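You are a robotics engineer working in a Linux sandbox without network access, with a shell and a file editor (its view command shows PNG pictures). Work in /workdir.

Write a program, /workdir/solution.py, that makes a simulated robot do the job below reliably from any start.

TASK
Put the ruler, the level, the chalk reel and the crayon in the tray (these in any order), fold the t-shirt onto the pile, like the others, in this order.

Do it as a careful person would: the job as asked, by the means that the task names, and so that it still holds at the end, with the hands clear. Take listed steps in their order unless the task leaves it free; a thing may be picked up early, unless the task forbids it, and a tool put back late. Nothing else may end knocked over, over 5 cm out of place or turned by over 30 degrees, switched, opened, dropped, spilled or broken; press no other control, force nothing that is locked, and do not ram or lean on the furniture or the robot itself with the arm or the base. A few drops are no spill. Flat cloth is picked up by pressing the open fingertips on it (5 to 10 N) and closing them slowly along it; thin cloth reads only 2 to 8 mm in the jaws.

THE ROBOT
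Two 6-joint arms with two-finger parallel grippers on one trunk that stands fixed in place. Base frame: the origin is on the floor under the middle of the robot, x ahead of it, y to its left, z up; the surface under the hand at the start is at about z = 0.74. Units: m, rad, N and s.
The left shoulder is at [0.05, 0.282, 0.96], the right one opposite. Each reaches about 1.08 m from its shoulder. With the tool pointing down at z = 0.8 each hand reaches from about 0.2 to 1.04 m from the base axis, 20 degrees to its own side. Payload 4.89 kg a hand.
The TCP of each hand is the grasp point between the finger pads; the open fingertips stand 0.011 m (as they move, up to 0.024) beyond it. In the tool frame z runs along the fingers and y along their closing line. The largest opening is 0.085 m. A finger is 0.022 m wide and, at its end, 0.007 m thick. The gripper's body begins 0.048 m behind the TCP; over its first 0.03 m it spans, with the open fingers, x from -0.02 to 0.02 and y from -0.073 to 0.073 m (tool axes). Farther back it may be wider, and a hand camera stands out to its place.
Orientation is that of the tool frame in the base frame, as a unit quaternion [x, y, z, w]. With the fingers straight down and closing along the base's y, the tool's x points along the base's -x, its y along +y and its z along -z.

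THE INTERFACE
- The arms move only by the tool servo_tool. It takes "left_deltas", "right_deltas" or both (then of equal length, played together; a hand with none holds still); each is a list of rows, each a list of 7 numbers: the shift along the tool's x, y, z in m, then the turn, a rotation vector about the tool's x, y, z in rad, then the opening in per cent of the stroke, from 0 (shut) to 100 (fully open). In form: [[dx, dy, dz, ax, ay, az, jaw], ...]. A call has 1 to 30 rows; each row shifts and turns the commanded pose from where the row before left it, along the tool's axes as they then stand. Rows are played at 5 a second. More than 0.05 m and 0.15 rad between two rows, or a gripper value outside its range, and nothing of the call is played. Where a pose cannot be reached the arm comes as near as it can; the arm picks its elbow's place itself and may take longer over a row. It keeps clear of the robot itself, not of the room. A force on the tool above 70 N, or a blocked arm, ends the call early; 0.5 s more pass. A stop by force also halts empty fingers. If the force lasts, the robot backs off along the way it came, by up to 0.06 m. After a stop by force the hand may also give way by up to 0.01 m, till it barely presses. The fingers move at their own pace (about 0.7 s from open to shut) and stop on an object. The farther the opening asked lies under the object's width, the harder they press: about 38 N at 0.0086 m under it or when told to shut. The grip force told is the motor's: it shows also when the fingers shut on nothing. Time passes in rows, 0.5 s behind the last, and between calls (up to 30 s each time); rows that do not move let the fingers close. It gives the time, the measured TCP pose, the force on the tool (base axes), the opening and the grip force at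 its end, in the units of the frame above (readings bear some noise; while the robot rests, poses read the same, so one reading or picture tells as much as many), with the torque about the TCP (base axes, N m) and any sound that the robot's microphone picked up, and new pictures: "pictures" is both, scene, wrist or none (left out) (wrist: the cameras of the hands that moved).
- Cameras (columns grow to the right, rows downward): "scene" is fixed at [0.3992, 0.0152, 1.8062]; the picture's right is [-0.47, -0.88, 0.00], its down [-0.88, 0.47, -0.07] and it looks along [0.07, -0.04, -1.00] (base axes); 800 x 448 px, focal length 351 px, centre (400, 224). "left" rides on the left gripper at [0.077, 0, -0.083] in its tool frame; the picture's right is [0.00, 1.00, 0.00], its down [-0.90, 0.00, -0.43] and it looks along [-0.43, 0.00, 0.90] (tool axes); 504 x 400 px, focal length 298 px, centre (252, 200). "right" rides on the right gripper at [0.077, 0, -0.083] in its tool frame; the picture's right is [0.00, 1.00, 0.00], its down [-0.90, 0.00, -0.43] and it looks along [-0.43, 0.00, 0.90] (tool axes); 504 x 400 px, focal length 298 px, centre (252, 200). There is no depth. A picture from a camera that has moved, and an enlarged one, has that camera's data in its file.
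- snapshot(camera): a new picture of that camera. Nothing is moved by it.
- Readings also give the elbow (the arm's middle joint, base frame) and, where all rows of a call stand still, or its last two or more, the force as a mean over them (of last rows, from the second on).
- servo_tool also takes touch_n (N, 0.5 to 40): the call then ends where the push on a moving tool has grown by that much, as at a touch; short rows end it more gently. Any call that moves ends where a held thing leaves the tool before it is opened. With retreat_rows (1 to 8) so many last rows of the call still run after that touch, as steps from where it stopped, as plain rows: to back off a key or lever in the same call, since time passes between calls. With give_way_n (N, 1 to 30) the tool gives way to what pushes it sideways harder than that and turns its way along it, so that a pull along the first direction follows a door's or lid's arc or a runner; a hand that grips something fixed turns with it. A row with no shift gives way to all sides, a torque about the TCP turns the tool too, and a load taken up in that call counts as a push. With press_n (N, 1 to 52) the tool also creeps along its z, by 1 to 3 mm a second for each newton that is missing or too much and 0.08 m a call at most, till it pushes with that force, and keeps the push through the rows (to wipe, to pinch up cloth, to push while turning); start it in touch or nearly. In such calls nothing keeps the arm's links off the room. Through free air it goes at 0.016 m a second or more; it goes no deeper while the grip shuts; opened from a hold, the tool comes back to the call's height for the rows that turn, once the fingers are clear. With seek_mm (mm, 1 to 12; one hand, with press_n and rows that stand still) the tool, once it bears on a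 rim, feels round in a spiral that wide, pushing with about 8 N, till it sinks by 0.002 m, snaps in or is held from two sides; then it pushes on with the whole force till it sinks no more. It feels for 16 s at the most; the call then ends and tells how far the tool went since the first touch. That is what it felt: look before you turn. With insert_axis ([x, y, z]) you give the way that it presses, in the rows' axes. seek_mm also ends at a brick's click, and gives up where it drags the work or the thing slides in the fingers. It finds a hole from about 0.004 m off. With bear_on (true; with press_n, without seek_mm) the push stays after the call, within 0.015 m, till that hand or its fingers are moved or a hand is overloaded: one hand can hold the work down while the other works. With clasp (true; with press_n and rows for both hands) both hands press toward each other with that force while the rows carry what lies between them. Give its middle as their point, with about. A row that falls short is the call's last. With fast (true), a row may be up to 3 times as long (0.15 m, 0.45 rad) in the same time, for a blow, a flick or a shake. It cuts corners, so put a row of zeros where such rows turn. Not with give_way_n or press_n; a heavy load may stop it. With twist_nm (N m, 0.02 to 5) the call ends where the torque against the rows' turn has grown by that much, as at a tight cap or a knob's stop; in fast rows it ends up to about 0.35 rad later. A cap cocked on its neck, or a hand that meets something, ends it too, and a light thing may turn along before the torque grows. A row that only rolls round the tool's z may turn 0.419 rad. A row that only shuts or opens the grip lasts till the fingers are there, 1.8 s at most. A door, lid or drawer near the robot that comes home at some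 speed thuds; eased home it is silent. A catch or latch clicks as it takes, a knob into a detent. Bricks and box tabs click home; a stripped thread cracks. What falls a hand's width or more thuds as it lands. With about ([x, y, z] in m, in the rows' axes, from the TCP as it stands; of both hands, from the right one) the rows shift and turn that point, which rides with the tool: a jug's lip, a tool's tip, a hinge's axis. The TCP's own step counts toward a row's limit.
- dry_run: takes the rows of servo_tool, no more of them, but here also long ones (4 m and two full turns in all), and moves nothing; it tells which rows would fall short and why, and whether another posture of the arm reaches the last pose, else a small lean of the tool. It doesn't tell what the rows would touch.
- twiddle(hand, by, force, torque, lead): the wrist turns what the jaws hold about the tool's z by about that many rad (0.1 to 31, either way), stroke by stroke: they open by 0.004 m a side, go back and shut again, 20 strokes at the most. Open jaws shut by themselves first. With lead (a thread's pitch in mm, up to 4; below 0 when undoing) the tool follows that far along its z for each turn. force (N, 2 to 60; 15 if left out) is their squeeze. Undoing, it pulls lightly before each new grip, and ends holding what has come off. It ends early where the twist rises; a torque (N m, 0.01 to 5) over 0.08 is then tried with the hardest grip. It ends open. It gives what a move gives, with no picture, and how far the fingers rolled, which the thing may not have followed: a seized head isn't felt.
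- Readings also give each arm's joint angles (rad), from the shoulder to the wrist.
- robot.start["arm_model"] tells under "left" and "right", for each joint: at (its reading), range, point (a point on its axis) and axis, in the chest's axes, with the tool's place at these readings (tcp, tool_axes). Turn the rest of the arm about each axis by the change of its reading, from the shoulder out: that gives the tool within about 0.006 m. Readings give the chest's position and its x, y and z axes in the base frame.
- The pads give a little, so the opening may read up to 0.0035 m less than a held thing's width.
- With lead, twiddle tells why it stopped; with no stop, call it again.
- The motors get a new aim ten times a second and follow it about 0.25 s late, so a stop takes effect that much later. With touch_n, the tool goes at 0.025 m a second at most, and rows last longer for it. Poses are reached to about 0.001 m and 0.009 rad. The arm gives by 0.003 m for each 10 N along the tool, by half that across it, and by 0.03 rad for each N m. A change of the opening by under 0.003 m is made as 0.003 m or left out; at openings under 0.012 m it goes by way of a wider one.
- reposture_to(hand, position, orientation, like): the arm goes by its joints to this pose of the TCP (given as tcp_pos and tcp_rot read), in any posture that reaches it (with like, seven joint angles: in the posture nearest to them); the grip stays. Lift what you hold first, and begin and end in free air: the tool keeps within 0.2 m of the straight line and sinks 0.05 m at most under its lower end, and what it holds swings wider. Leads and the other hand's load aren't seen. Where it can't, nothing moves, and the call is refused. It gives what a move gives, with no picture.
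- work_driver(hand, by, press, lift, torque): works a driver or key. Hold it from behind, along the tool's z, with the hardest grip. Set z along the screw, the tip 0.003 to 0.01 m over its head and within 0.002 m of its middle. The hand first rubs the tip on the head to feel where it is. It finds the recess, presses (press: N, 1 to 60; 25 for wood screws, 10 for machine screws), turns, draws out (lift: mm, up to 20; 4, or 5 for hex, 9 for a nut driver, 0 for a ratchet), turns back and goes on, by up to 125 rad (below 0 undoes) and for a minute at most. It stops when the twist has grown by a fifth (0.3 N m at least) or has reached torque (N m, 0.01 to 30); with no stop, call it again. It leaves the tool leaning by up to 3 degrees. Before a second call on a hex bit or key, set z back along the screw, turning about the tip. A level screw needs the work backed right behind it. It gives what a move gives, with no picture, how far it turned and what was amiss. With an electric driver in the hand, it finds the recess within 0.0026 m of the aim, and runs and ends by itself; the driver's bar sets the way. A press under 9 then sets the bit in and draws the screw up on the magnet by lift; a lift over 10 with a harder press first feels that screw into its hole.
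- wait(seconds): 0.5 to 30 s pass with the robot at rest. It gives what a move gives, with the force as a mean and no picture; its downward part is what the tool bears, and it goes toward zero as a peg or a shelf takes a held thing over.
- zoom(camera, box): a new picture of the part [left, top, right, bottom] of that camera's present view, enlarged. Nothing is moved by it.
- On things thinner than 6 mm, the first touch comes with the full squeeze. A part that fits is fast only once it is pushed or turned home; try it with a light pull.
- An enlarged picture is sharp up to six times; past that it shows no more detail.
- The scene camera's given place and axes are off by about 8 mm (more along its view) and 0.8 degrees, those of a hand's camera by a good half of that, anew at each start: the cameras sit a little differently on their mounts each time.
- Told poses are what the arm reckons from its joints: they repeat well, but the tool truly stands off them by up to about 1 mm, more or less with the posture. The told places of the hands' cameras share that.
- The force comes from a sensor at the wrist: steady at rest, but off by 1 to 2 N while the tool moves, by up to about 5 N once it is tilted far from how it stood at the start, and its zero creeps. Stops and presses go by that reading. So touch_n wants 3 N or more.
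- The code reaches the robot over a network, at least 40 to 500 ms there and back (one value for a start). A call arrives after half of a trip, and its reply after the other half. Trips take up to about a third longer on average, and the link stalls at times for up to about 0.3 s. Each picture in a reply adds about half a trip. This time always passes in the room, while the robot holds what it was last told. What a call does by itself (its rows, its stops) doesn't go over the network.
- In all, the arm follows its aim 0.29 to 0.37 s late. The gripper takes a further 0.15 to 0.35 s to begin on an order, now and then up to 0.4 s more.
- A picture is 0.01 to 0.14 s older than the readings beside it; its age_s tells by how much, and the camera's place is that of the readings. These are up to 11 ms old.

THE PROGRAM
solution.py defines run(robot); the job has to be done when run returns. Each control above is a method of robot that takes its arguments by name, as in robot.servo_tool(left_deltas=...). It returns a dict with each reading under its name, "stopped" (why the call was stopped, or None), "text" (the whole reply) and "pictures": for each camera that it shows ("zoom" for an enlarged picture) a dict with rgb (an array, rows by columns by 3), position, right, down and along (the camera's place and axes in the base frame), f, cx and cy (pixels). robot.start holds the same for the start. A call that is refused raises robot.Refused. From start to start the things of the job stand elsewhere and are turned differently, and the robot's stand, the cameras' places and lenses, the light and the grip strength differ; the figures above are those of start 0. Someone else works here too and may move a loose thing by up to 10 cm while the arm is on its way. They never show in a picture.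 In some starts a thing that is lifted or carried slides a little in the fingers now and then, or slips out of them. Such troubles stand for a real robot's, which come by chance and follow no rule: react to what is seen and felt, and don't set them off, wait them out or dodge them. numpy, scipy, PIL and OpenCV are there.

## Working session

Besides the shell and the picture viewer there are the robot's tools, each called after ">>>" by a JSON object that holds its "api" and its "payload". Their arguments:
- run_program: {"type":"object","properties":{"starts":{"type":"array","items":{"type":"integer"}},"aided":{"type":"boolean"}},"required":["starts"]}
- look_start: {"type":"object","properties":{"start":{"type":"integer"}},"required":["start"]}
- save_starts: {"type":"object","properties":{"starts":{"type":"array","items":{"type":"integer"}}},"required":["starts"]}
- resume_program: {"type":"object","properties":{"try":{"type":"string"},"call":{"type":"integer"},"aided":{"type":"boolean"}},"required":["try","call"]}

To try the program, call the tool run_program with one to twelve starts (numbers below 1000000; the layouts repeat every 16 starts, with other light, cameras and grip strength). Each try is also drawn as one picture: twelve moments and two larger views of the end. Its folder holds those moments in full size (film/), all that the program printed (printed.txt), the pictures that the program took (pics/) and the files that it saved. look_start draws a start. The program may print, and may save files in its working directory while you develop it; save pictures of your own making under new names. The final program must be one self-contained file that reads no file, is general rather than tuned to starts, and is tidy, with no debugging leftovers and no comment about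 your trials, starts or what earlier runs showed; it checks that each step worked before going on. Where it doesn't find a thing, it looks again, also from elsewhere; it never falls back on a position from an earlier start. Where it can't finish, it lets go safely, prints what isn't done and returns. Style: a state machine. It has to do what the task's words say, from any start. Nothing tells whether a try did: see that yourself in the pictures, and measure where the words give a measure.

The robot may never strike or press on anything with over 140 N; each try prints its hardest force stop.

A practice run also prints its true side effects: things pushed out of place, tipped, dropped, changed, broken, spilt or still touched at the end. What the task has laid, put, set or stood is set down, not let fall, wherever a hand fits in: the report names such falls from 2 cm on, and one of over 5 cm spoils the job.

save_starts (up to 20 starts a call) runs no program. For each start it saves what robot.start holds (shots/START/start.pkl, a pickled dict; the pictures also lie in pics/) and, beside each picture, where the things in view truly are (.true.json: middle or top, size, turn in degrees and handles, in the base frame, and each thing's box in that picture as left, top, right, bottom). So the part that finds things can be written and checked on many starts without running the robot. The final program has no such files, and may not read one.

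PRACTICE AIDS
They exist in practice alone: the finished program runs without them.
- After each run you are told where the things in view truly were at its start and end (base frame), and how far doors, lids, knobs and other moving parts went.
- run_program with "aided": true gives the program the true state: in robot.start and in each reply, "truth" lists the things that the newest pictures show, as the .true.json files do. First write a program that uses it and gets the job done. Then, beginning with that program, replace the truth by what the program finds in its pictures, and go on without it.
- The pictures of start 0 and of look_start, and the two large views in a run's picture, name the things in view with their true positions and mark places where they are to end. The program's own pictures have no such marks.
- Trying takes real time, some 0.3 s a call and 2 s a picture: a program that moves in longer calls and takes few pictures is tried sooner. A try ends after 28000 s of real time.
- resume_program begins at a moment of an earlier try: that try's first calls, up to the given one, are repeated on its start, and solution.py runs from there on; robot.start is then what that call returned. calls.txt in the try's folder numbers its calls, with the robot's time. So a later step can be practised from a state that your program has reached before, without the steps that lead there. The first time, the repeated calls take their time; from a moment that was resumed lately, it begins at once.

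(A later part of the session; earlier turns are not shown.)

View /workdir/v/scenes0.png

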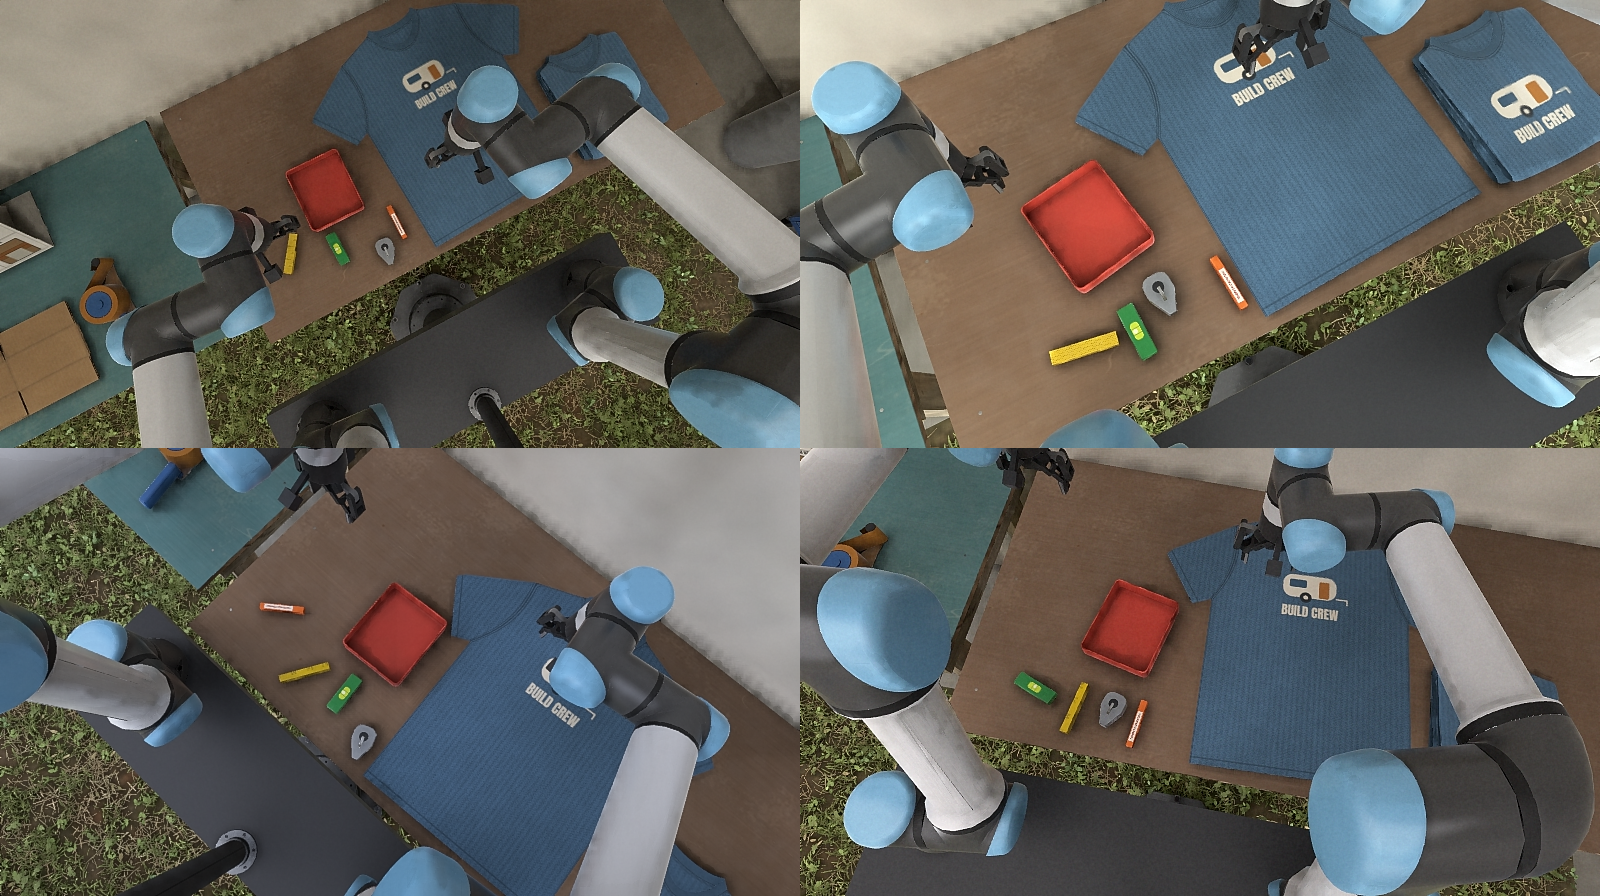

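View /workdir/v/scenes1.png

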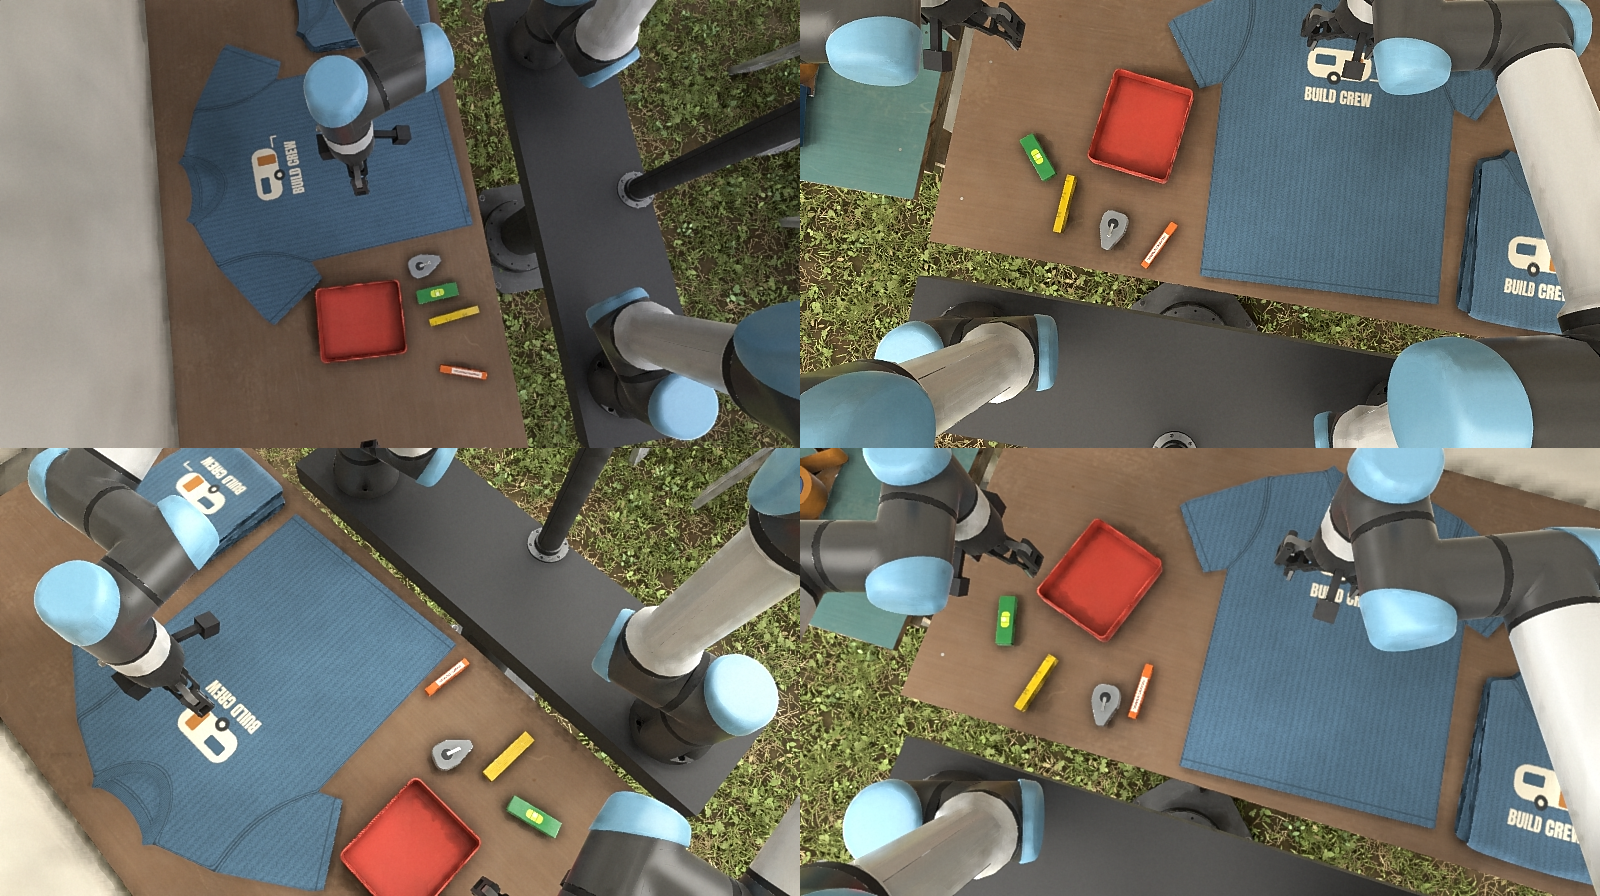

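View /workdir/v/scenes2.png

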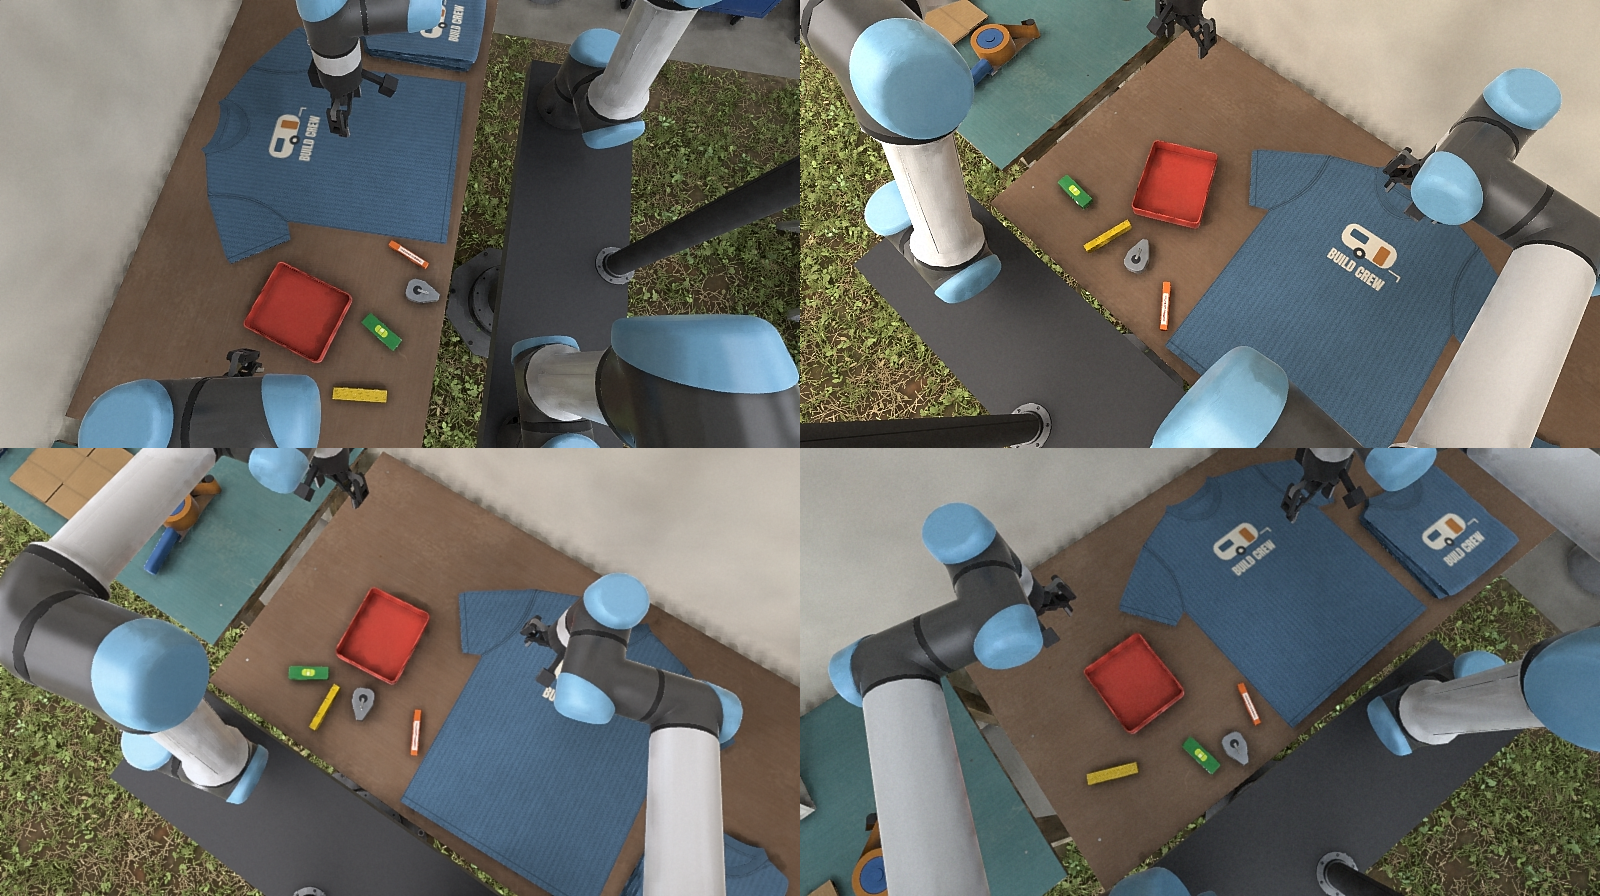

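View /workdir/v/scenes3.png

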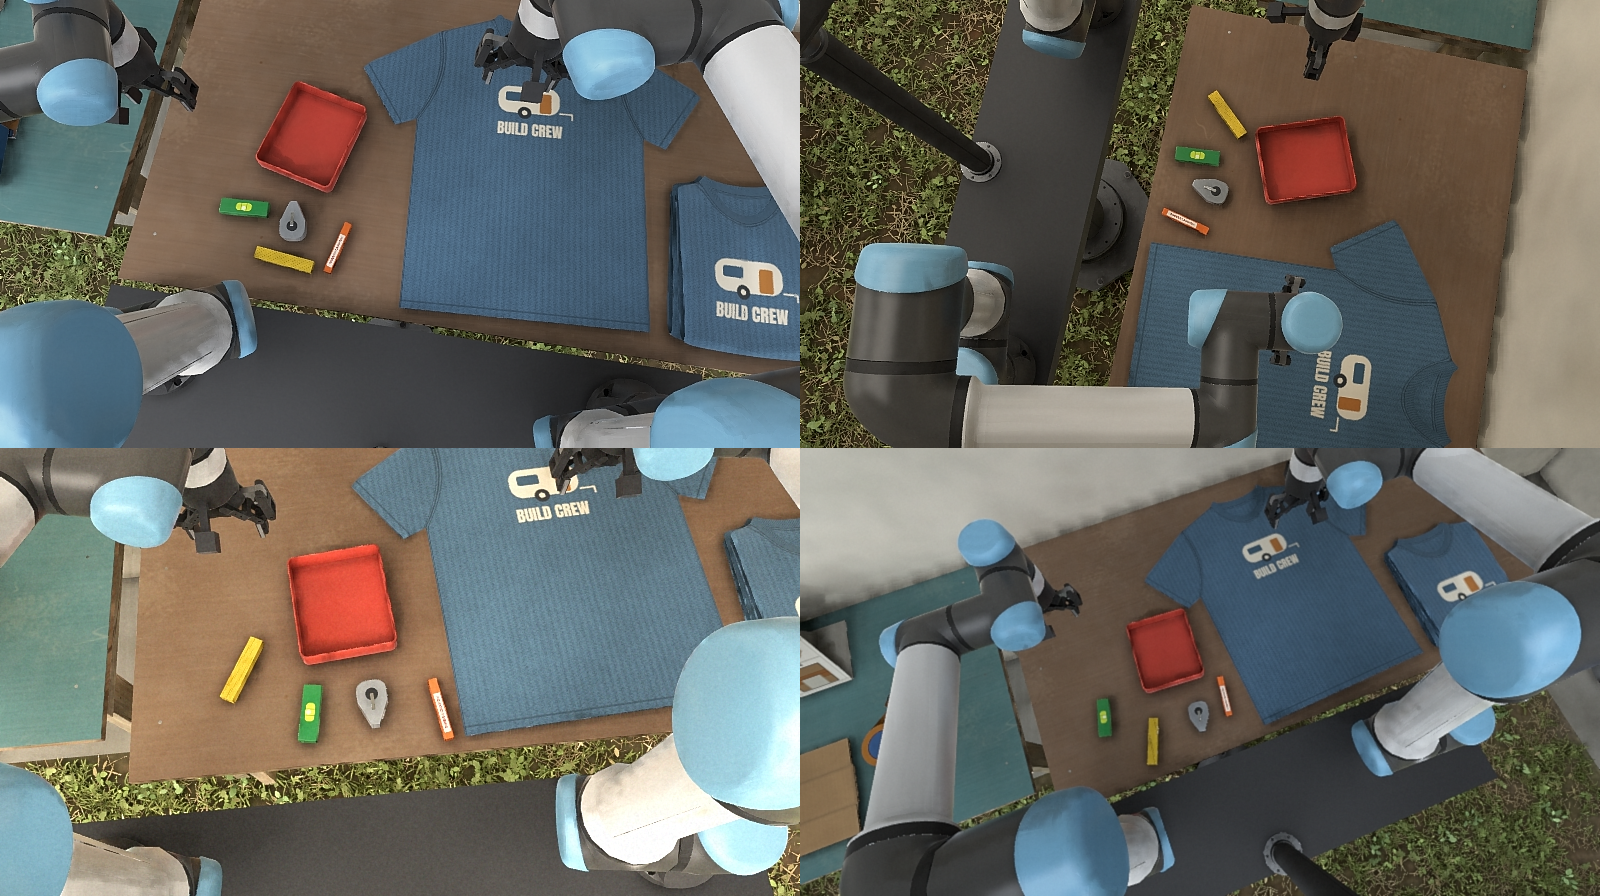

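```bash
cd /workdir; python3 -c "
import json,pickle,numpy as np
for s in range(16):
    T={}
    for c in ['scene','left','right']:
        for t in json.load(open(f'shots/{s}/pics/000_{c}.true.json'))['things']:
            k=t['name']+('_top' if 'top' in t else '')
            T[k]=t
    st=pickle.load(open(f'shots/{s}/start.pkl','rb'))
    p=st['pictures']['scene']
    print('---',s,'L',st['left_tcp_pos'],st['left_tcp_rot'],'R',st['right_tcp_pos'],'chest',st['chest position'],'cam',p['position'],p['f'],st['pictures']['left']['f'])
    for k,t in T.items():
        if k=='tray_top': continue
        print('  ',k,{a:b for a,b in t.items() if a not in('name','box','corners','foot_top_z')})
"
```

```text
--- 0 L [0.55, 0.2488, 1.0363] [0.0, 1.0, 0.0, 0.0] R [0.5278, -0.1888, 1.068] chest [0.0001, -0.0001, 0.9599] cam [0.3992 0.0152 1.8062] 351.3 297.6
   ruler {'centre': [0.542, 0.306, 0.748], 'size': [0.12, 0.016, 0.024], 'yaw': -35.0, 'tilt': 90}
   level {'centre': [0.49, 0.175, 0.749], 'size': [0.1, 0.032, 0.018], 'yaw': 1.0, 'tilt': 0}
   chalk reel {'centre': [0.414, 0.048, 0.755], 'size': [0.08, 0.052, 0.03], 'yaw': -6.0, 'tilt': 0}
   crayon {'centre': [0.479, -0.02, 0.748], 'size': [0.11, 0.016, 0.016], 'yaw': 0.0, 'tilt': 0}
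   blue t-shirt {'centre': [0.735, -0.319, 0.742], 'top_z': 0.747, 'own_corners': [[0.355, -0.09, 0.742], [0.381, -0.587, 0.742], [0.936, -0.671, 0.741], [0.898, 0.052, 0.742]], 'lies_open': 1.0, 'neck': [1.048, -0.303, 0.742]}
   tray {'centre': [0.662, 0.126, 0.76], 'size': [0.17, 0.2, 0.04], 'yaw': -91.0, 'tilt': 0}
--- 1 L [0.5908, 0.3644, 0.9756] [0.0, 1.0, 0.0, 0.0] R [0.5837, -0.1475, 1.0178] chest [-0.0001, 0.0003, 0.9599] cam [0.1826 0.1859 1.7267] 542.1 297.6
   ruler {'centre': [0.349, 0.325, 0.748], 'size': [0.12, 0.016, 0.024], 'yaw': -99.0, 'tilt': 90}
   level {'centre': [0.335, 0.23, 0.749], 'size': [0.1, 0.032, 0.018], 'yaw': 3.0, 'tilt': 0}
   chalk reel {'centre': [0.373, 0.162, 0.755], 'size': [0.08, 0.052, 0.03], 'yaw': 5.0, 'tilt': 0}
   crayon {'centre': [0.342, 0.042, 0.748], 'size': [0.11, 0.016, 0.016], 'yaw': 4.0, 'tilt': 0}
   blue t-shirt {'centre': [0.635, -0.219, 0.742], 'top_z': 0.747, 'own_corners': [[0.255, 0.01, 0.742], [0.281, -0.487, 0.742], [0.836, -0.571, 0.741], [0.798, 0.152, 0.742]], 'lies_open': 1.0, 'neck': [0.948, -0.203, 0.742]}
   tray {'centre': [0.554, 0.23, 0.76], 'size': [0.17, 0.2, 0.04], 'yaw': -78.0, 'tilt': 0}
--- 2 L [0.5533, 0.2774, 1.0558] [0.0, 1.0, 0.0, 0.0] R [0.6551, -0.2224, 0.976] chest [0.0001, -0.0002, 0.9599] cam [ 0.2771 -0.1215  1.794 ] 446.7 297.6
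   ruler {'centre': [0.289, 0.176, 0.752], 'size': [0.12, 0.016, 0.024], 'yaw': -32.0, 'tilt': 0}
   level {'centre': [0.316, 0.071, 0.749], 'size': [0.1, 0.032, 0.018], 'yaw': 5.0, 'tilt': 0}
   chalk reel {'centre': [0.259, -0.038, 0.755], 'size': [0.08, 0.052, 0.03], 'yaw': 20.0, 'tilt': 0}
   crayon {'centre': [0.368, 0.333, 0.748], 'size': [0.11, 0.016, 0.016], 'yaw': -54.0, 'tilt': 0}
   blue t-shirt {'centre': [0.585, -0.319, 0.742], 'top_z': 0.747, 'own_corners': [[0.205, -0.09, 0.742], [0.231, -0.587, 0.742], [0.786, -0.671, 0.741], [0.748, 0.052, 0.742]], 'lies_open': 1.0, 'neck': [0.898, -0.303, 0.742]}
   tray {'centre': [0.504, 0.078, 0.76], 'size': [0.17, 0.2, 0.04], 'yaw': -87.0, 'tilt': 0}
--- 3 L [0.7197, 0.3559, 1.0072] [0.001, 1.0, 0.0, 0.0] R [0.6265, -0.1261, 1.0164] chest [-0.0001, -0.0002, 0.96] cam [ 0.1226 -0.0658  1.7697] 457.9 297.6
   ruler {'centre': [0.328, 0.239, 0.752], 'size': [0.12, 0.016, 0.024], 'yaw': -9.0, 'tilt': 0}
   level {'centre': [0.357, 0.342, 0.749], 'size': [0.1, 0.032, 0.018], 'yaw': -110.0, 'tilt': 0}
   chalk reel {'centre': [0.338, 0.157, 0.755], 'size': [0.08, 0.052, 0.03], 'yaw': -15.0, 'tilt': 0}
   crayon {'centre': [0.32, 0.093, 0.748], 'size': [0.11, 0.016, 0.016], 'yaw': -6.0, 'tilt': 0}
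   blue t-shirt {'centre': [0.635, -0.269, 0.742], 'top_z': 0.747, 'own_corners': [[0.255, -0.04, 0.742], [0.282, -0.537, 0.742], [0.836, -0.621, 0.741], [0.798, 0.102, 0.742]], 'lies_open': 1.0, 'neck': [0.948, -0.252, 0.742]}
   tray {'centre': [0.545, 0.158, 0.76], 'size': [0.17, 0.2, 0.04], 'yaw': -102.0, 'tilt': 0}
--- 4 L [0.5991, 0.4309, 1.0543] [0.0, 1.0, 0.0, 0.001] R [0.5503, -0.1042, 1.0293] chest [0.0, 0.0002, 0.9599] cam [0.5162 0.1451 1.7694] 414.0 297.6
   ruler {'centre': [0.396, 0.22, 0.752], 'size': [0.12, 0.016, 0.024], 'yaw': 6.0, 'tilt': 0}
   level {'centre': [0.426, 0.161, 0.749], 'size': [0.1, 0.032, 0.018], 'yaw': 3.0, 'tilt': 0}
   chalk reel {'centre': [0.443, 0.088, 0.755], 'size': [0.08, 0.052, 0.03], 'yaw': 12.0, 'tilt': 0}
   crayon {'centre': [0.399, 0.352, 0.748], 'size': [0.11, 0.016, 0.016], 'yaw': -19.0, 'tilt': 0}
   blue t-shirt {'centre': [0.685, -0.219, 0.742], 'top_z': 0.747, 'own_corners': [[0.305, 0.01, 0.742], [0.331, -0.487, 0.742], [0.886, -0.571, 0.741], [0.848, 0.152, 0.742]], 'lies_open': 1.0, 'neck': [0.998, -0.203, 0.742]}
   tray {'centre': [0.616, 0.193, 0.76], 'size': [0.17, 0.2, 0.04], 'yaw': -93.0, 'tilt': 0}
--- 5 L [0.5591, 0.3885, 1.057] [0.0, 1.0, 0.0, 0.0] R [0.668, -0.1531, 0.9881] chest [-0.0, -0.0002, 0.9599] cam [0.2785 0.0161 1.772 ] 490.2 297.6
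   ruler {'centre': [0.354, 0.31, 0.752], 'size': [0.12, 0.016, 0.024], 'yaw': -3.0, 'tilt': 0}
   level {'centre': [0.441, 0.385, 0.749], 'size': [0.1, 0.032, 0.018], 'yaw': -139.0, 'tilt': 0}
   chalk reel {'centre': [0.316, 0.204, 0.755], 'size': [0.08, 0.052, 0.03], 'yaw': -8.0, 'tilt': 0}
   crayon {'centre': [0.304, 0.103, 0.748], 'size': [0.11, 0.016, 0.016], 'yaw': -26.0, 'tilt': 0}
   blue t-shirt {'centre': [0.635, -0.219, 0.742], 'top_z': 0.747, 'own_corners': [[0.255, 0.01, 0.742], [0.282, -0.487, 0.742], [0.836, -0.571, 0.741], [0.798, 0.152, 0.742]], 'lies_open': 1.0, 'neck': [0.948, -0.202, 0.742]}
   tray {'centre': [0.54, 0.182, 0.76], 'size': [0.17, 0.2, 0.04], 'yaw': -97.0, 'tilt': 0}
--- 6 L [0.5417, 0.3871, 0.9947] [0.0, 1.0, 0.0, 0.0] R [0.6493, -0.1816, 0.9919] chest [-0.0001, -0.0001, 0.9599] cam [0.5836 0.2109 1.707 ] 493.1 297.6
   ruler {'centre': [0.309, 0.245, 0.748], 'size': [0.12, 0.016, 0.024], 'yaw': 177.0, 'tilt': 90}
   level {'centre': [0.362, 0.354, 0.749], 'size': [0.1, 0.032, 0.018], 'yaw': 104.0, 'tilt': 0}
   chalk reel {'centre': [0.383, 0.164, 0.755], 'size': [0.08, 0.052, 0.03], 'yaw': -20.0, 'tilt': 0}
   crayon {'centre': [0.275, 0.047, 0.748], 'size': [0.11, 0.016, 0.016], 'yaw': -6.0, 'tilt': 0}
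   blue t-shirt {'centre': [0.585, -0.219, 0.742], 'top_z': 0.747, 'own_corners': [[0.205, 0.01, 0.742], [0.231, -0.487, 0.742], [0.786, -0.571, 0.741], [0.748, 0.152, 0.742]], 'lies_open': 1.0, 'neck': [0.898, -0.203, 0.742]}
   tray {'centre': [0.567, 0.231, 0.76], 'size': [0.17, 0.2, 0.04], 'yaw': -89.0, 'tilt': 0}
--- 7 L [0.4742, 0.4035, 0.9975] [0.0, 1.0, 0.0, 0.0] R [0.556, -0.071, 1.0672] chest [0.0002, 0.0001, 0.9599] cam [0.2388 0.0138 1.7581] 520.5 297.6
   ruler {'centre': [0.328, 0.375, 0.752], 'size': [0.12, 0.016, 0.024], 'yaw': -14.0, 'tilt': 0}
   level {'centre': [0.431, 0.478, 0.749], 'size': [0.1, 0.032, 0.018], 'yaw': 16.0, 'tilt': 0}
   chalk reel {'centre': [0.324, 0.232, 0.755], 'size': [0.08, 0.052, 0.03], 'yaw': 7.0, 'tilt': 0}
   crayon {'centre': [0.372, 0.174, 0.748], 'size': [0.11, 0.016, 0.016], 'yaw': -1.0, 'tilt': 0}
   blue t-shirt {'centre': [0.635, -0.169, 0.742], 'top_z': 0.747, 'own_corners': [[0.255, 0.06, 0.742], [0.281, -0.437, 0.742], [0.836, -0.521, 0.741], [0.798, 0.202, 0.742]], 'lies_open': 1.0, 'neck': [0.948, -0.153, 0.742]}
   tray {'centre': [0.564, 0.32, 0.76], 'size': [0.17, 0.2, 0.04], 'yaw': -109.0, 'tilt': 0}
--- 8 L [0.5767, 0.4135, 1.0713] [0.0, 1.0, 0.0, 0.0] R [0.5479, -0.1187, 1.0634] chest [0.0, 0.0, 0.96] cam [0.3472 0.313  1.7413] 409.7 297.6
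   ruler {'centre': [0.436, 0.398, 0.748], 'size': [0.12, 0.016, 0.024], 'yaw': -172.0, 'tilt': 90}
   level {'centre': [0.419, 0.254, 0.749], 'size': [0.1, 0.032, 0.018], 'yaw': 151.0, 'tilt': 0}
   chalk reel {'centre': [0.341, 0.145, 0.755], 'size': [0.08, 0.052, 0.03], 'yaw': -6.0, 'tilt': 0}
   crayon {'centre': [0.394, 0.058, 0.748], 'size': [0.11, 0.016, 0.016], 'yaw': -21.0, 'tilt': 0}
   blue t-shirt {'centre': [0.685, -0.219, 0.742], 'top_z': 0.747, 'own_corners': [[0.305, 0.01, 0.742], [0.331, -0.487, 0.742], [0.886, -0.571, 0.741], [0.848, 0.152, 0.742]], 'lies_open': 1.0, 'neck': [0.998, -0.203, 0.742]}
   tray {'centre': [0.619, 0.248, 0.76], 'size': [0.17, 0.2, 0.04], 'yaw': -104.0, 'tilt': 0}
--- 9 L [0.6944, 0.263, 1.0208] [0.0, 1.0, 0.0, 0.0] R [0.6533, -0.2994, 1.063] chest [-0.0, 0.0001, 0.9599] cam [ 0.158  -0.2257  1.7571] 447.8 297.6
   ruler {'centre': [0.307, 0.184, 0.752], 'size': [0.12, 0.016, 0.024], 'yaw': -16.0, 'tilt': 0}
   level {'centre': [0.339, 0.333, 0.749], 'size': [0.1, 0.032, 0.018], 'yaw': -94.0, 'tilt': 0}
   chalk reel {'centre': [0.32, 0.093, 0.755], 'size': [0.08, 0.052, 0.03], 'yaw': -161.0, 'tilt': 0}
   crayon {'centre': [0.272, -0.033, 0.748], 'size': [0.11, 0.016, 0.016], 'yaw': 38.0, 'tilt': 0}
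   blue t-shirt {'centre': [0.585, -0.319, 0.742], 'top_z': 0.747, 'own_corners': [[0.205, -0.09, 0.742], [0.232, -0.587, 0.742], [0.786, -0.671, 0.741], [0.748, 0.052, 0.742]], 'lies_open': 1.0, 'neck': [0.898, -0.302, 0.742]}
   tray {'centre': [0.517, 0.151, 0.76], 'size': [0.17, 0.2, 0.04], 'yaw': -64.0, 'tilt': 0}
--- 10 L [0.6705, 0.4134, 1.0234] [0.0, 1.0, 0.0, 0.0] R [0.6142, -0.1273, 1.0053] chest [0.0001, 0.0, 0.9602] cam [ 0.2814 -0.0121  1.8452] 443.4 297.6
   ruler {'centre': [0.29, 0.237, 0.752], 'size': [0.12, 0.016, 0.024], 'yaw': 5.0, 'tilt': 0}
   level {'centre': [0.338, 0.323, 0.749], 'size': [0.1, 0.032, 0.018], 'yaw': 122.0, 'tilt': 0}
   chalk reel {'centre': [0.346, 0.163, 0.755], 'size': [0.08, 0.052, 0.03], 'yaw': 23.0, 'tilt': 0}
   crayon {'centre': [0.362, 0.016, 0.748], 'size': [0.11, 0.016, 0.016], 'yaw': 28.0, 'tilt': 0}
   blue t-shirt {'centre': [0.585, -0.269, 0.742], 'top_z': 0.747, 'own_corners': [[0.205, -0.04, 0.742], [0.231, -0.537, 0.742], [0.786, -0.621, 0.741], [0.748, 0.102, 0.742]], 'lies_open': 1.0, 'neck': [0.898, -0.253, 0.742]}
   tray {'centre': [0.52, 0.218, 0.76], 'size': [0.17, 0.2, 0.04], 'yaw': -84.0, 'tilt': 0}
--- 11 L [0.628, 0.1733, 1.0655] [-0.001, 1.0, 0.0, 0.0] R [0.5273, -0.3781, 1.0639] chest [0.0001, -0.0001, 0.96] cam [0.2096 0.1163 1.8017] 417.7 297.6
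   ruler {'centre': [0.383, 0.271, 0.748], 'size': [0.12, 0.016, 0.024], 'yaw': -114.0, 'tilt': 90}
   level {'centre': [0.29, 0.077, 0.749], 'size': [0.1, 0.032, 0.018], 'yaw': 10.0, 'tilt': 0}
   chalk reel {'centre': [0.248, 0.0, 0.755], 'size': [0.08, 0.052, 0.03], 'yaw': -7.0, 'tilt': 0}
   crayon {'centre': [0.318, -0.094, 0.748], 'size': [0.11, 0.016, 0.016], 'yaw': -15.0, 'tilt': 0}
   blue t-shirt {'centre': [0.585, -0.369, 0.742], 'top_z': 0.747, 'own_corners': [[0.205, -0.14, 0.742], [0.232, -0.637, 0.742], [0.786, -0.721, 0.741], [0.748, 0.002, 0.742]], 'lies_open': 1.0, 'neck': [0.898, -0.352, 0.742]}
   tray {'centre': [0.532, 0.102, 0.76], 'size': [0.17, 0.2, 0.04], 'yaw': -89.0, 'tilt': 0}
--- 12 L [0.4647, 0.4504, 0.9841] [0.0, 1.0, 0.0, 0.0] R [0.547, -0.1225, 1.0564] chest [-0.0001, 0.0001, 0.96] cam [ 0.1131 -0.0022  1.7359] 488.3 297.6
   ruler {'centre': [0.265, 0.253, 0.748], 'size': [0.12, 0.016, 0.024], 'yaw': 83.0, 'tilt': 90}
   level {'centre': [0.36, 0.356, 0.749], 'size': [0.1, 0.032, 0.018], 'yaw': 93.0, 'tilt': 0}
   chalk reel {'centre': [0.346, 0.25, 0.755], 'size': [0.08, 0.052, 0.03], 'yaw': -171.0, 'tilt': 0}
   crayon {'centre': [0.306, 0.151, 0.748], 'size': [0.11, 0.016, 0.016], 'yaw': -13.0, 'tilt': 0}
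   blue t-shirt {'centre': [0.585, -0.219, 0.742], 'top_z': 0.747, 'own_corners': [[0.205, 0.01, 0.742], [0.231, -0.487, 0.742], [0.786, -0.571, 0.741], [0.748, 0.152, 0.742]], 'lies_open': 1.0, 'neck': [0.898, -0.203, 0.742]}
   tray {'centre': [0.535, 0.246, 0.76], 'size': [0.17, 0.2, 0.04], 'yaw': -104.0, 'tilt': 0}
--- 13 L [0.5465, 0.2749, 1.0701] [0.0, 1.0, 0.0, 0.0] R [0.5807, -0.2028, 1.0444] chest [0.0001, 0.0001, 0.96] cam [ 0.4358 -0.2225  2.1145] 615.4 297.6
   ruler {'centre': [0.415, 0.229, 0.748], 'size': [0.12, 0.016, 0.024], 'yaw': 136.0, 'tilt': 90}
   level {'centre': [0.368, 0.121, 0.749], 'size': [0.1, 0.032, 0.018], 'yaw': -175.0, 'tilt': 0}
   chalk reel {'centre': [0.41, 0.05, 0.755], 'size': [0.08, 0.052, 0.03], 'yaw': -10.0, 'tilt': 0}
   crayon {'centre': [0.371, -0.03, 0.748], 'size': [0.11, 0.016, 0.016], 'yaw': -13.0, 'tilt': 0}
   blue t-shirt {'centre': [0.685, -0.319, 0.742], 'top_z': 0.747, 'own_corners': [[0.305, -0.09, 0.742], [0.331, -0.587, 0.742], [0.886, -0.671, 0.741], [0.848, 0.052, 0.742]], 'lies_open': 1.0, 'neck': [0.998, -0.303, 0.742]}
   tray {'centre': [0.605, 0.157, 0.76], 'size': [0.17, 0.2, 0.04], 'yaw': -70.0, 'tilt': 0}
--- 14 L [0.5274, 0.1898, 0.9999] [-0.001, 1.0, 0.0, 0.0] R [0.5615, -0.3474, 0.9941] chest [0.0, 0.0003, 0.96] cam [ 0.0167 -0.0192  1.759 ] 607.4 297.6
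   ruler {'centre': [0.41, 0.235, 0.748], 'size': [0.12, 0.016, 0.024], 'yaw': 153.0, 'tilt': 90}
   level {'centre': [0.318, 0.119, 0.749], 'size': [0.1, 0.032, 0.018], 'yaw': -8.0, 'tilt': 0}
   chalk reel {'centre': [0.324, 0.011, 0.755], 'size': [0.08, 0.052, 0.03], 'yaw': 3.0, 'tilt': 0}
   crayon {'centre': [0.305, -0.103, 0.748], 'size': [0.11, 0.016, 0.016], 'yaw': 10.0, 'tilt': 0}
   blue t-shirt {'centre': [0.635, -0.369, 0.742], 'top_z': 0.747, 'own_corners': [[0.255, -0.14, 0.742], [0.282, -0.637, 0.742], [0.836, -0.721, 0.741], [0.798, 0.002, 0.742]], 'lies_open': 1.0, 'neck': [0.948, -0.352, 0.742]}
   tray {'centre': [0.515, 0.053, 0.76], 'size': [0.17, 0.2, 0.04], 'yaw': -85.0, 'tilt': 0}
--- 15 L [0.5724, 0.2938, 0.9918] [-0.001, 1.0, 0.0, 0.001] R [0.6121, -0.3004, 0.9979] chest [0.0, 0.0001, 0.9601] cam [0.1289 0.1035 1.7703] 387.5 297.6
   ruler {'centre': [0.273, 0.201, 0.748], 'size': [0.12, 0.016, 0.024], 'yaw': -21.0, 'tilt': 90}
   level {'centre': [0.38, 0.302, 0.749], 'size': [0.1, 0.032, 0.018], 'yaw': 166.0, 'tilt': 0}
   chalk reel {'centre': [0.287, 0.064, 0.755], 'size': [0.08, 0.052, 0.03], 'yaw': -10.0, 'tilt': 0}
   crayon {'centre': [0.317, -0.02, 0.748], 'size': [0.11, 0.016, 0.016], 'yaw': -8.0, 'tilt': 0}
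   blue t-shirt {'centre': [0.585, -0.319, 0.742], 'top_z': 0.747, 'own_corners': [[0.205, -0.09, 0.742], [0.232, -0.587, 0.742], [0.786, -0.671, 0.741], [0.748, 0.052, 0.742]], 'lies_open': 1.0, 'neck': [0.898, -0.302, 0.742]}
   tray {'centre': [0.495, 0.086, 0.76], 'size': [0.17, 0.2, 0.04], 'yaw': -94.0, 'tilt': 0}
```

>>> {"api": "look_start", "payload": {"start": 1}}

```text
time: 0.0
left_tcp_pos: [0.5908, 0.3644, 0.9756]
left_tcp_rot: [0.0, 1.0, 0.0, 0.0]
left_force: [0.0, 0.0, 0.0]
left_moment: [0.0, 0.0, 0.0]
left_opening: 0.0853
left_grip_force: 0.0
left_joint angles: [-0.15, 0.141, 0.0, 1.859, 2.002, 1.571, -0.15]
left_elbow: [0.1199, 0.4221, 1.3809]
right_tcp_pos: [0.5837, -0.1475, 1.0178]
right_tcp_rot: [0.0, 1.0, 0.0, 0.0]
right_force: [0.0, 0.0, 0.0]
right_moment: [0.0, 0.0, 0.0]
right_opening: 0.0853
right_grip_force: 0.1
right_joint angles: [0.25, 0.236, 0.0, 1.628, 1.866, 1.571, 0.251]
right_elbow: [0.1542, -0.3891, 1.373]
chest position: [-0.0001, 0.0003, 0.9599]
chest axes: [[1.0, 0.0, 0.0], [0.0, 1.0, 0.0], [0.0, 0.0, 1.0]]
pictures: runs/002_start1/pics/000_scene.png, runs/002_start1/pics/000_right.png, runs/002_start1/pics/000_left.png
```

View /workdir/runs/002_start1/pics/000_scene.png

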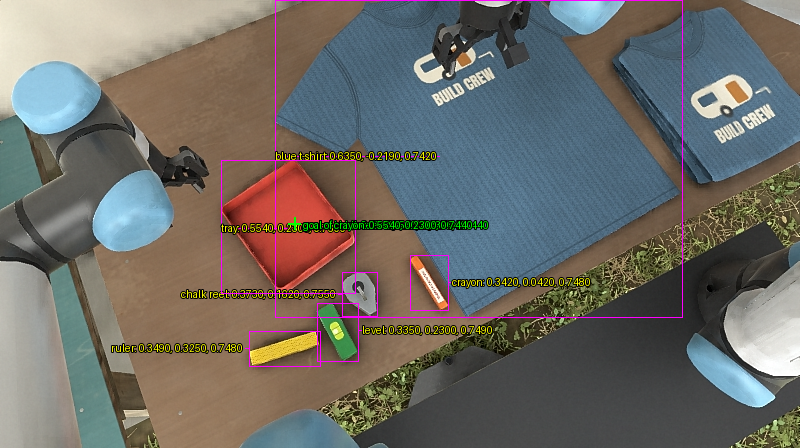

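```bash
cd /workdir; mkdir -p dev; cat > dev/rect.py <<'E'
import numpy as np, cv2, pickle, json
def project(p, P):
    d=np.asarray(P,float)-p['position']
    z=d@p['along']
    return np.stack([p['cx']+p['f']*(d@p['right'])/z, p['cy']+p['f']*(d@p['down'])/z],-1)
def rect(p,z=0.742,x0=0.1,x1=1.2,y0=-1.1,y1=0.7,res=0.00125):
    xs=np.arange(x1,x0,-res); ys=np.arange(y1,y0,-res)
    X,Y=np.meshgrid(xs,ys,indexing='ij')
    uv=project(p,np.stack([X,Y,np.full_like(X,z)],-1)).astype(np.float32)-0.5
    im=cv2.remap(p['rgb'],uv[...,0],uv[...,1],cv2.INTER_CUBIC)
    return im
def grid(im,x1=1.2,y1=0.7,res=0.00125,step=0.1):
    im=im.copy()
    H,W=im.shape[:2]
    for x in np.arange(np.floor(x1/step)*step,x1-H*res,-step):
        r=int(round((x1-x)/res)); cv2.line(im,(0,r),(W,r),(255,255,0),1); cv2.putText(im,f'{x:.2f}',(0,r-2),0,0.4,(255,255,255))
    for y in np.arange(np.floor(y1/step)*step,y1-W*res,-step):
        c=int(round((y1-y)/res)); cv2.line(im,(c,0),(c,H),(255,255,0),1); cv2.putText(im,f'{y:.2f}',(c+2,12),0,0.4,(255,255,255))
    return im
if __name__=='__main__':
    import sys
    for s in sys.argv[1:]:
        st=pickle.load(open(f'shots/{s}/start.pkl','rb'))
        cv2.imwrite(f'v/rect{s}.png',grid(rect(st['pictures']['scene']))[...,::-1])
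E
python3 dev/rect.py 1 11 12
```

```text
(no output)
```

View /workdir/v/rect1.png

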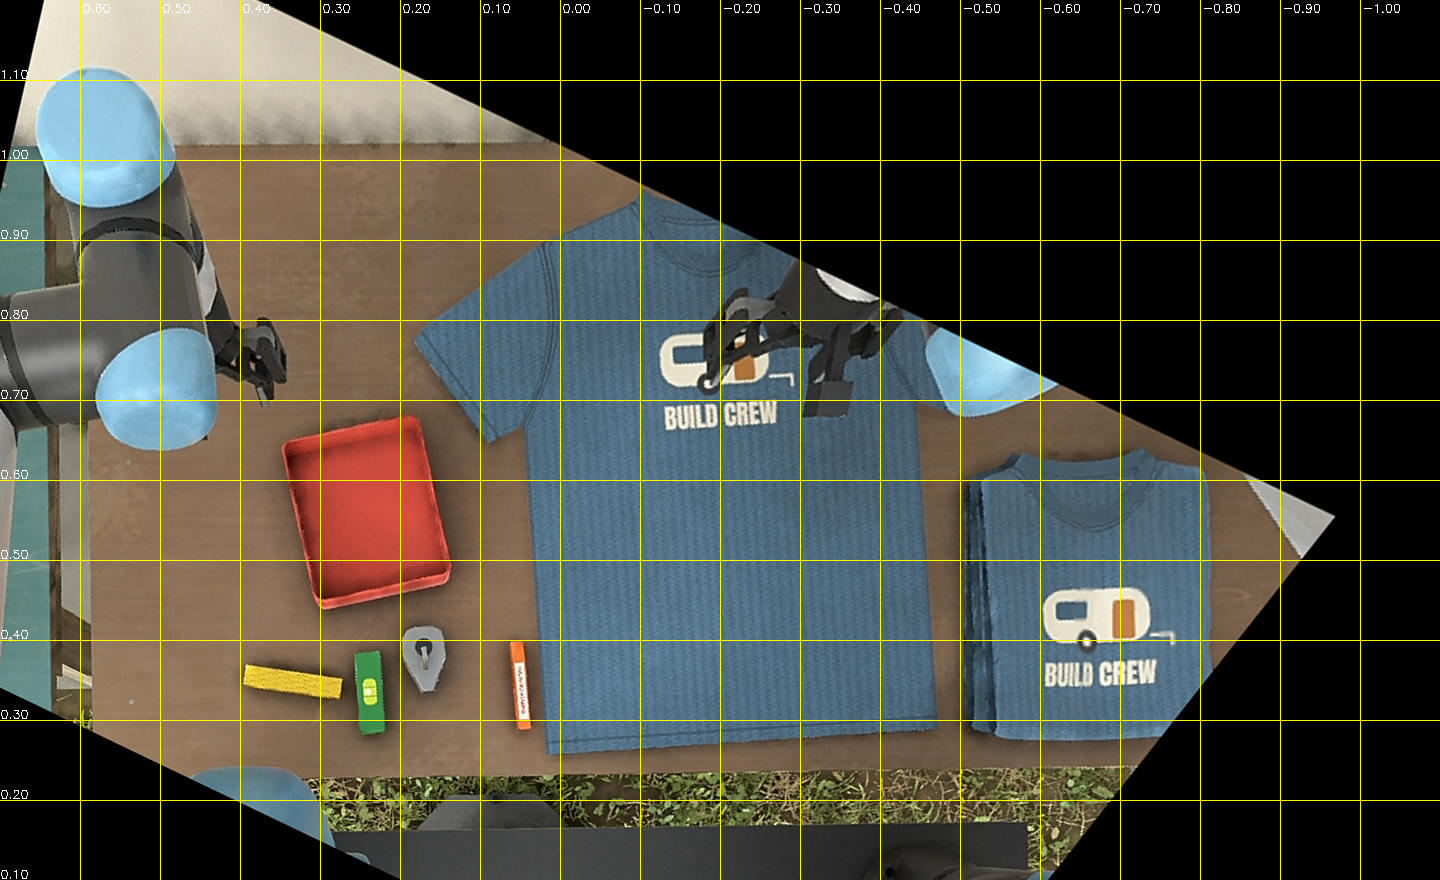

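```bash
cd /workdir; cat > dev/kin.py <<'E'
import numpy as np, pickle
from scipy.spatial.transform import Rotation as Rot
st=pickle.load(open('/workdir/shots/0/start.pkl','rb'))
AM=st['arm_model']; CH=np.array([0,0,0.96])
def fk(hand,q,pts=False):
    m=AM[hand]; R=np.eye(3); t=np.zeros(3); P=[];A=[]
    for i in range(7):
        a=np.array(m['axis'][i]); p=np.array(m['point'][i])
        P.append(R@p+t+CH); A.append(R@a)
        if not a.any(): continue
        Ri=Rot.from_rotvec(a/np.linalg.norm(a)*(q[i]-m['at'][i])).as_matrix()
        t=R@(p-Ri@p)+t; R=R@Ri
    pos=R@np.array(m['tcp'])+t+CH; Rt=R@np.array(m['tool_axes']).T
    return (pos,Rt,np.array(P),np.array(A)) if pts else (pos,Rt)
def ik(hand,pos,R,q0=None,it=100):
    m=AM[hand]; q=np.array(m['at'] if q0 is None else q0,float); rg=np.array(m['range'])
    for _ in range(it):
        p,Rt,P,A=fk(hand,q,True)
        e=np.r_[pos-p,0.3*Rot.from_matrix(R@Rt.T).as_rotvec()]
        if np.linalg.norm(e)<1e-4: break
        J=np.r_[np.cross(A,p-P).T,0.3*A.T]
        dq=J.T@np.linalg.solve(J@J.T+1e-4*np.eye(6),e)
        dq*=min(1,0.3/np.abs(dq).max())
        q=np.clip(q+dq,rg[:,0],rg[:,1])
    return q,np.linalg.norm(e)
DOWN=np.diag([-1.,1,-1])
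def tool(yaw=0,tilt=0,tdir=0):
    ax=np.array([np.sin(tdir),-np.cos(tdir),0])
    return Rot.from_rotvec(ax*tilt).as_matrix()@Rot.from_rotvec([0,0,yaw]).as_matrix()@DOWN
if __name__=='__main__':
    for s in (1,5):
        t=pickle.load(open(f'/workdir/shots/{s}/start.pkl','rb'))
        print(fk('left',t['left_joint angles'])[0],t['left_tcp_pos'],fk('right',t['right_joint angles'])[0],t['right_tcp_pos'])
    for z in (0.75,0.9,1.05,1.2):
      for tilt in (0,10,20,30,45,60,75,90):
        ok=[];q=None
        for r in np.arange(0.6,1.15,0.01):
            q,e=ik('right',np.array([0.06+r,-0.42,z]),tool(0,np.radians(tilt),0),q)
            if e<1e-3: ok.append(r)
        print(z,tilt,round(max(ok),2),end=' | ')
      print()
E
python3 dev/kin.py
cat > dev/lib0.py <<'E'
import time, pickle
import numpy as np, cv2
from scipy.spatial.transform import Rotation as Rot
DOWN=np.diag([-1.,1,-1])
rad=np.radians
def tool(yaw=0,tilt=0,tdir=0):
    ax=np.array([np.sin(rad(tdir)),-np.cos(rad(tdir)),0])
    return Rot.from_rotvec(ax*rad(tilt)).as_matrix()@Rot.from_rotvec([0,0,rad(yaw)]).as_matrix()@DOWN
class Bot:
    def __init__(s,robot):
        s.r=robot; s.last=robot.start; s.t0=time.time(); s.n=0
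        s.jaw={h:(100. if robot.start[h+'_opening']>0.08 else 0. if robot.start[h+'_opening']<0.012 else robot.start[h+'_opening']/0.00085) for h in('left','right')}
    def pose(s,h):
        return np.array(s.last[h+'_tcp_pos']),Rot.from_quat(s.last[h+'_tcp_rot']).as_matrix()
    def log(s,tag,hs=('left','right')):
        l=s.last
        print(f"[{time.time()-s.t0:.0f}s t={l['time']}] {tag} stop={l['stopped']}",*[f"{h[0]}: p={l[h+'_tcp_pos']} F={l[h+'_force']} o={l[h+'_opening']} g={l[h+'_grip_force']}" for h in hs],flush=True)
    def servo(s,**kw):
        s.last=s.r.servo_tool(**kw); return s.last
    def go(s,step=0.04,tag='',**kw):
        """kw: left/right = list of (pos,R,jaw) waypoints"""
        ways={h:kw.pop(h) for h in('left','right') if h in kw}
        ways={h:(w if isinstance(w,list) else [w]) for h,w in ways.items()}
        cur={h:s.pose(h)+(s.jaw[h],) for h in ways}; rows={h:[] for h in ways}
        for k in range(len(next(iter(ways.values())))):
            tg={}
            for h in ways:
                w=list(ways[h][k])+[None,None]
                tg[h]=(cur[h][0] if w[0] is None else np.array(w[0],float),cur[h][1] if w[1] is None else w[1],cur[h][2] if w[2] is None else w[2])
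            rv={h:Rot.from_matrix(cur[h][1].T@tg[h][1]).as_rotvec() for h in ways}
            n=int(max(1,*[np.ceil(max(np.linalg.norm(tg[h][0]-cur[h][0])/step,np.linalg.norm(rv[h])/0.14)) for h in ways]))
            for h in ways:
                R=cur[h][1]; d=(tg[h][0]-cur[h][0])/n; dR=Rot.from_rotvec(rv[h]/n).as_matrix()
                for i in range(n):
                    rows[h].append([*map(float,R.T@d),*map(float,rv[h]/n),float(tg[h][2])]); R=R@dR
            cur=tg
        N=len(next(iter(rows.values())))
        for i in range(0,N,30):
            s.servo(**{h+'_deltas':rows[h][i:i+30] for h in ways},**kw)
            if s.last['stopped']: break
        for h in ways: s.jaw[h]=cur[h][2]
        s.log('go '+tag,ways); return s.last
    def snap(s,cam,name=None):
        p=s.r.snapshot(camera=cam)
        if name: pickle.dump((p['pictures'][cam],p.get('truth')),open(name+'.pkl','wb'))
        if p.get('truth'):
            for t in (p['truth'] if isinstance(p['truth'],list) else [p['truth']]):
                if 'shirt' in str(t.get('name')): print('   truth',t)
        return p['pictures'][cam]
    def pinch(s,hs,start=60,force=7,n=10):
        s.servo(**{h+'_deltas':[[0,0,0,0,0,0,start]]*3+[[0,0,0,0,0,0,start*(1-(i+1)/n)] for i in range(n)]+[[0,0,0,0,0,0,0]]*3 for h in hs},press_n=force)
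        for h in hs: s.jaw[h]=0
        s.log('pinch',hs)
E
cat > dev/e1.py <<'E'
def run(robot):
    b=Bot(robot)
    print(robot.start.keys()); print(robot.start.get('truth'))
    b.go(right=([0.40,-0.65,1.10],tool(),100)); b.snap('right','pile_a')
    b.go(right=([0.45,-0.40,0.86],tool(-90,35,-90),100)); b.snap('right','pile_b')
    b.go(right=([0.50,-0.65,0.88],tool(),0))
    b.go(right=([0.50,-0.65,0.74],tool(),0),touch_n=4,step=0.005); print(b.last['text'])
    b.go(right=([0.50,-0.65,0.88],tool(),0))
    b.go(right=([0.28,-0.10,0.88],tool(),50))
    b.go(right=([0.28,-0.10,0.78],tool(),50)); b.snap('right')
    b.go(right=([0.28,-0.10,0.73],tool(),50),touch_n=4,step=0.005); print(b.last['text'])
    b.pinch(['right'],50); print(b.last['text']); b.snap('right')
    b.go(right=([0.28,-0.10,0.85],tool(),0),step=0.02); b.snap('right'); b.snap('scene')
    b.go(right=([0.40,-0.10,1.05],tool(),0),step=0.03); b.snap('scene')
    b.go(left=([0.45,0.25,0.95],tool(-90,50,-90),100)); b.snap('left')
    b.go(right=([0.28,-0.10,0.77],tool(),0),step=0.03); b.snap('left')
    b.go(right=(None,None,60)); b.go(right=([0.3,-0.4,1.0],tool(),60)); b.snap('scene'); b.snap('left')
E
cat dev/lib0.py dev/e1.py > solution.py
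```

```text
[0.59087849 0.36474833 0.97583573] [0.5908, 0.3644, 0.9756] [ 0.58406524 -0.14785317  1.01804913] [0.5837, -0.1475, 1.0178]
[0.55888305 0.38837474 1.0569721 ] [0.5591, 0.3885, 1.057] [ 0.6679473  -0.15403755  0.98698417] [0.668, -0.1531, 0.9881]
0.75 0 0.92 | 0.75 10 0.96 | 0.75 20 1.0 | 0.75 30 1.03 | 0.75 45 1.06 | 0.75 60 1.06 | 0.75 75 1.05 | 0.75 90 1.0 | 
0.9 0 0.9 | 0.9 10 0.95 | 0.9 20 0.99 | 0.9 30 1.02 | 0.9 45 1.06 | 0.9 60 1.08 | 0.9 75 1.08 | 0.9 90 1.05 | 
1.05 0 0.85 | 1.05 10 0.9 | 1.05 20 0.95 | 1.05 30 0.99 | 1.05 45 1.04 | 1.05 60 1.07 | 1.05 75 1.08 | 1.05 90 1.06 | 
1.2 0 0.77 | 1.2 10 0.82 | 1.2 20 0.88 | 1.2 30 0.93 | 1.2 45 0.99 | 1.2 60 1.04 | 1.2 75 1.06 | 1.2 90 1.05 | 
```

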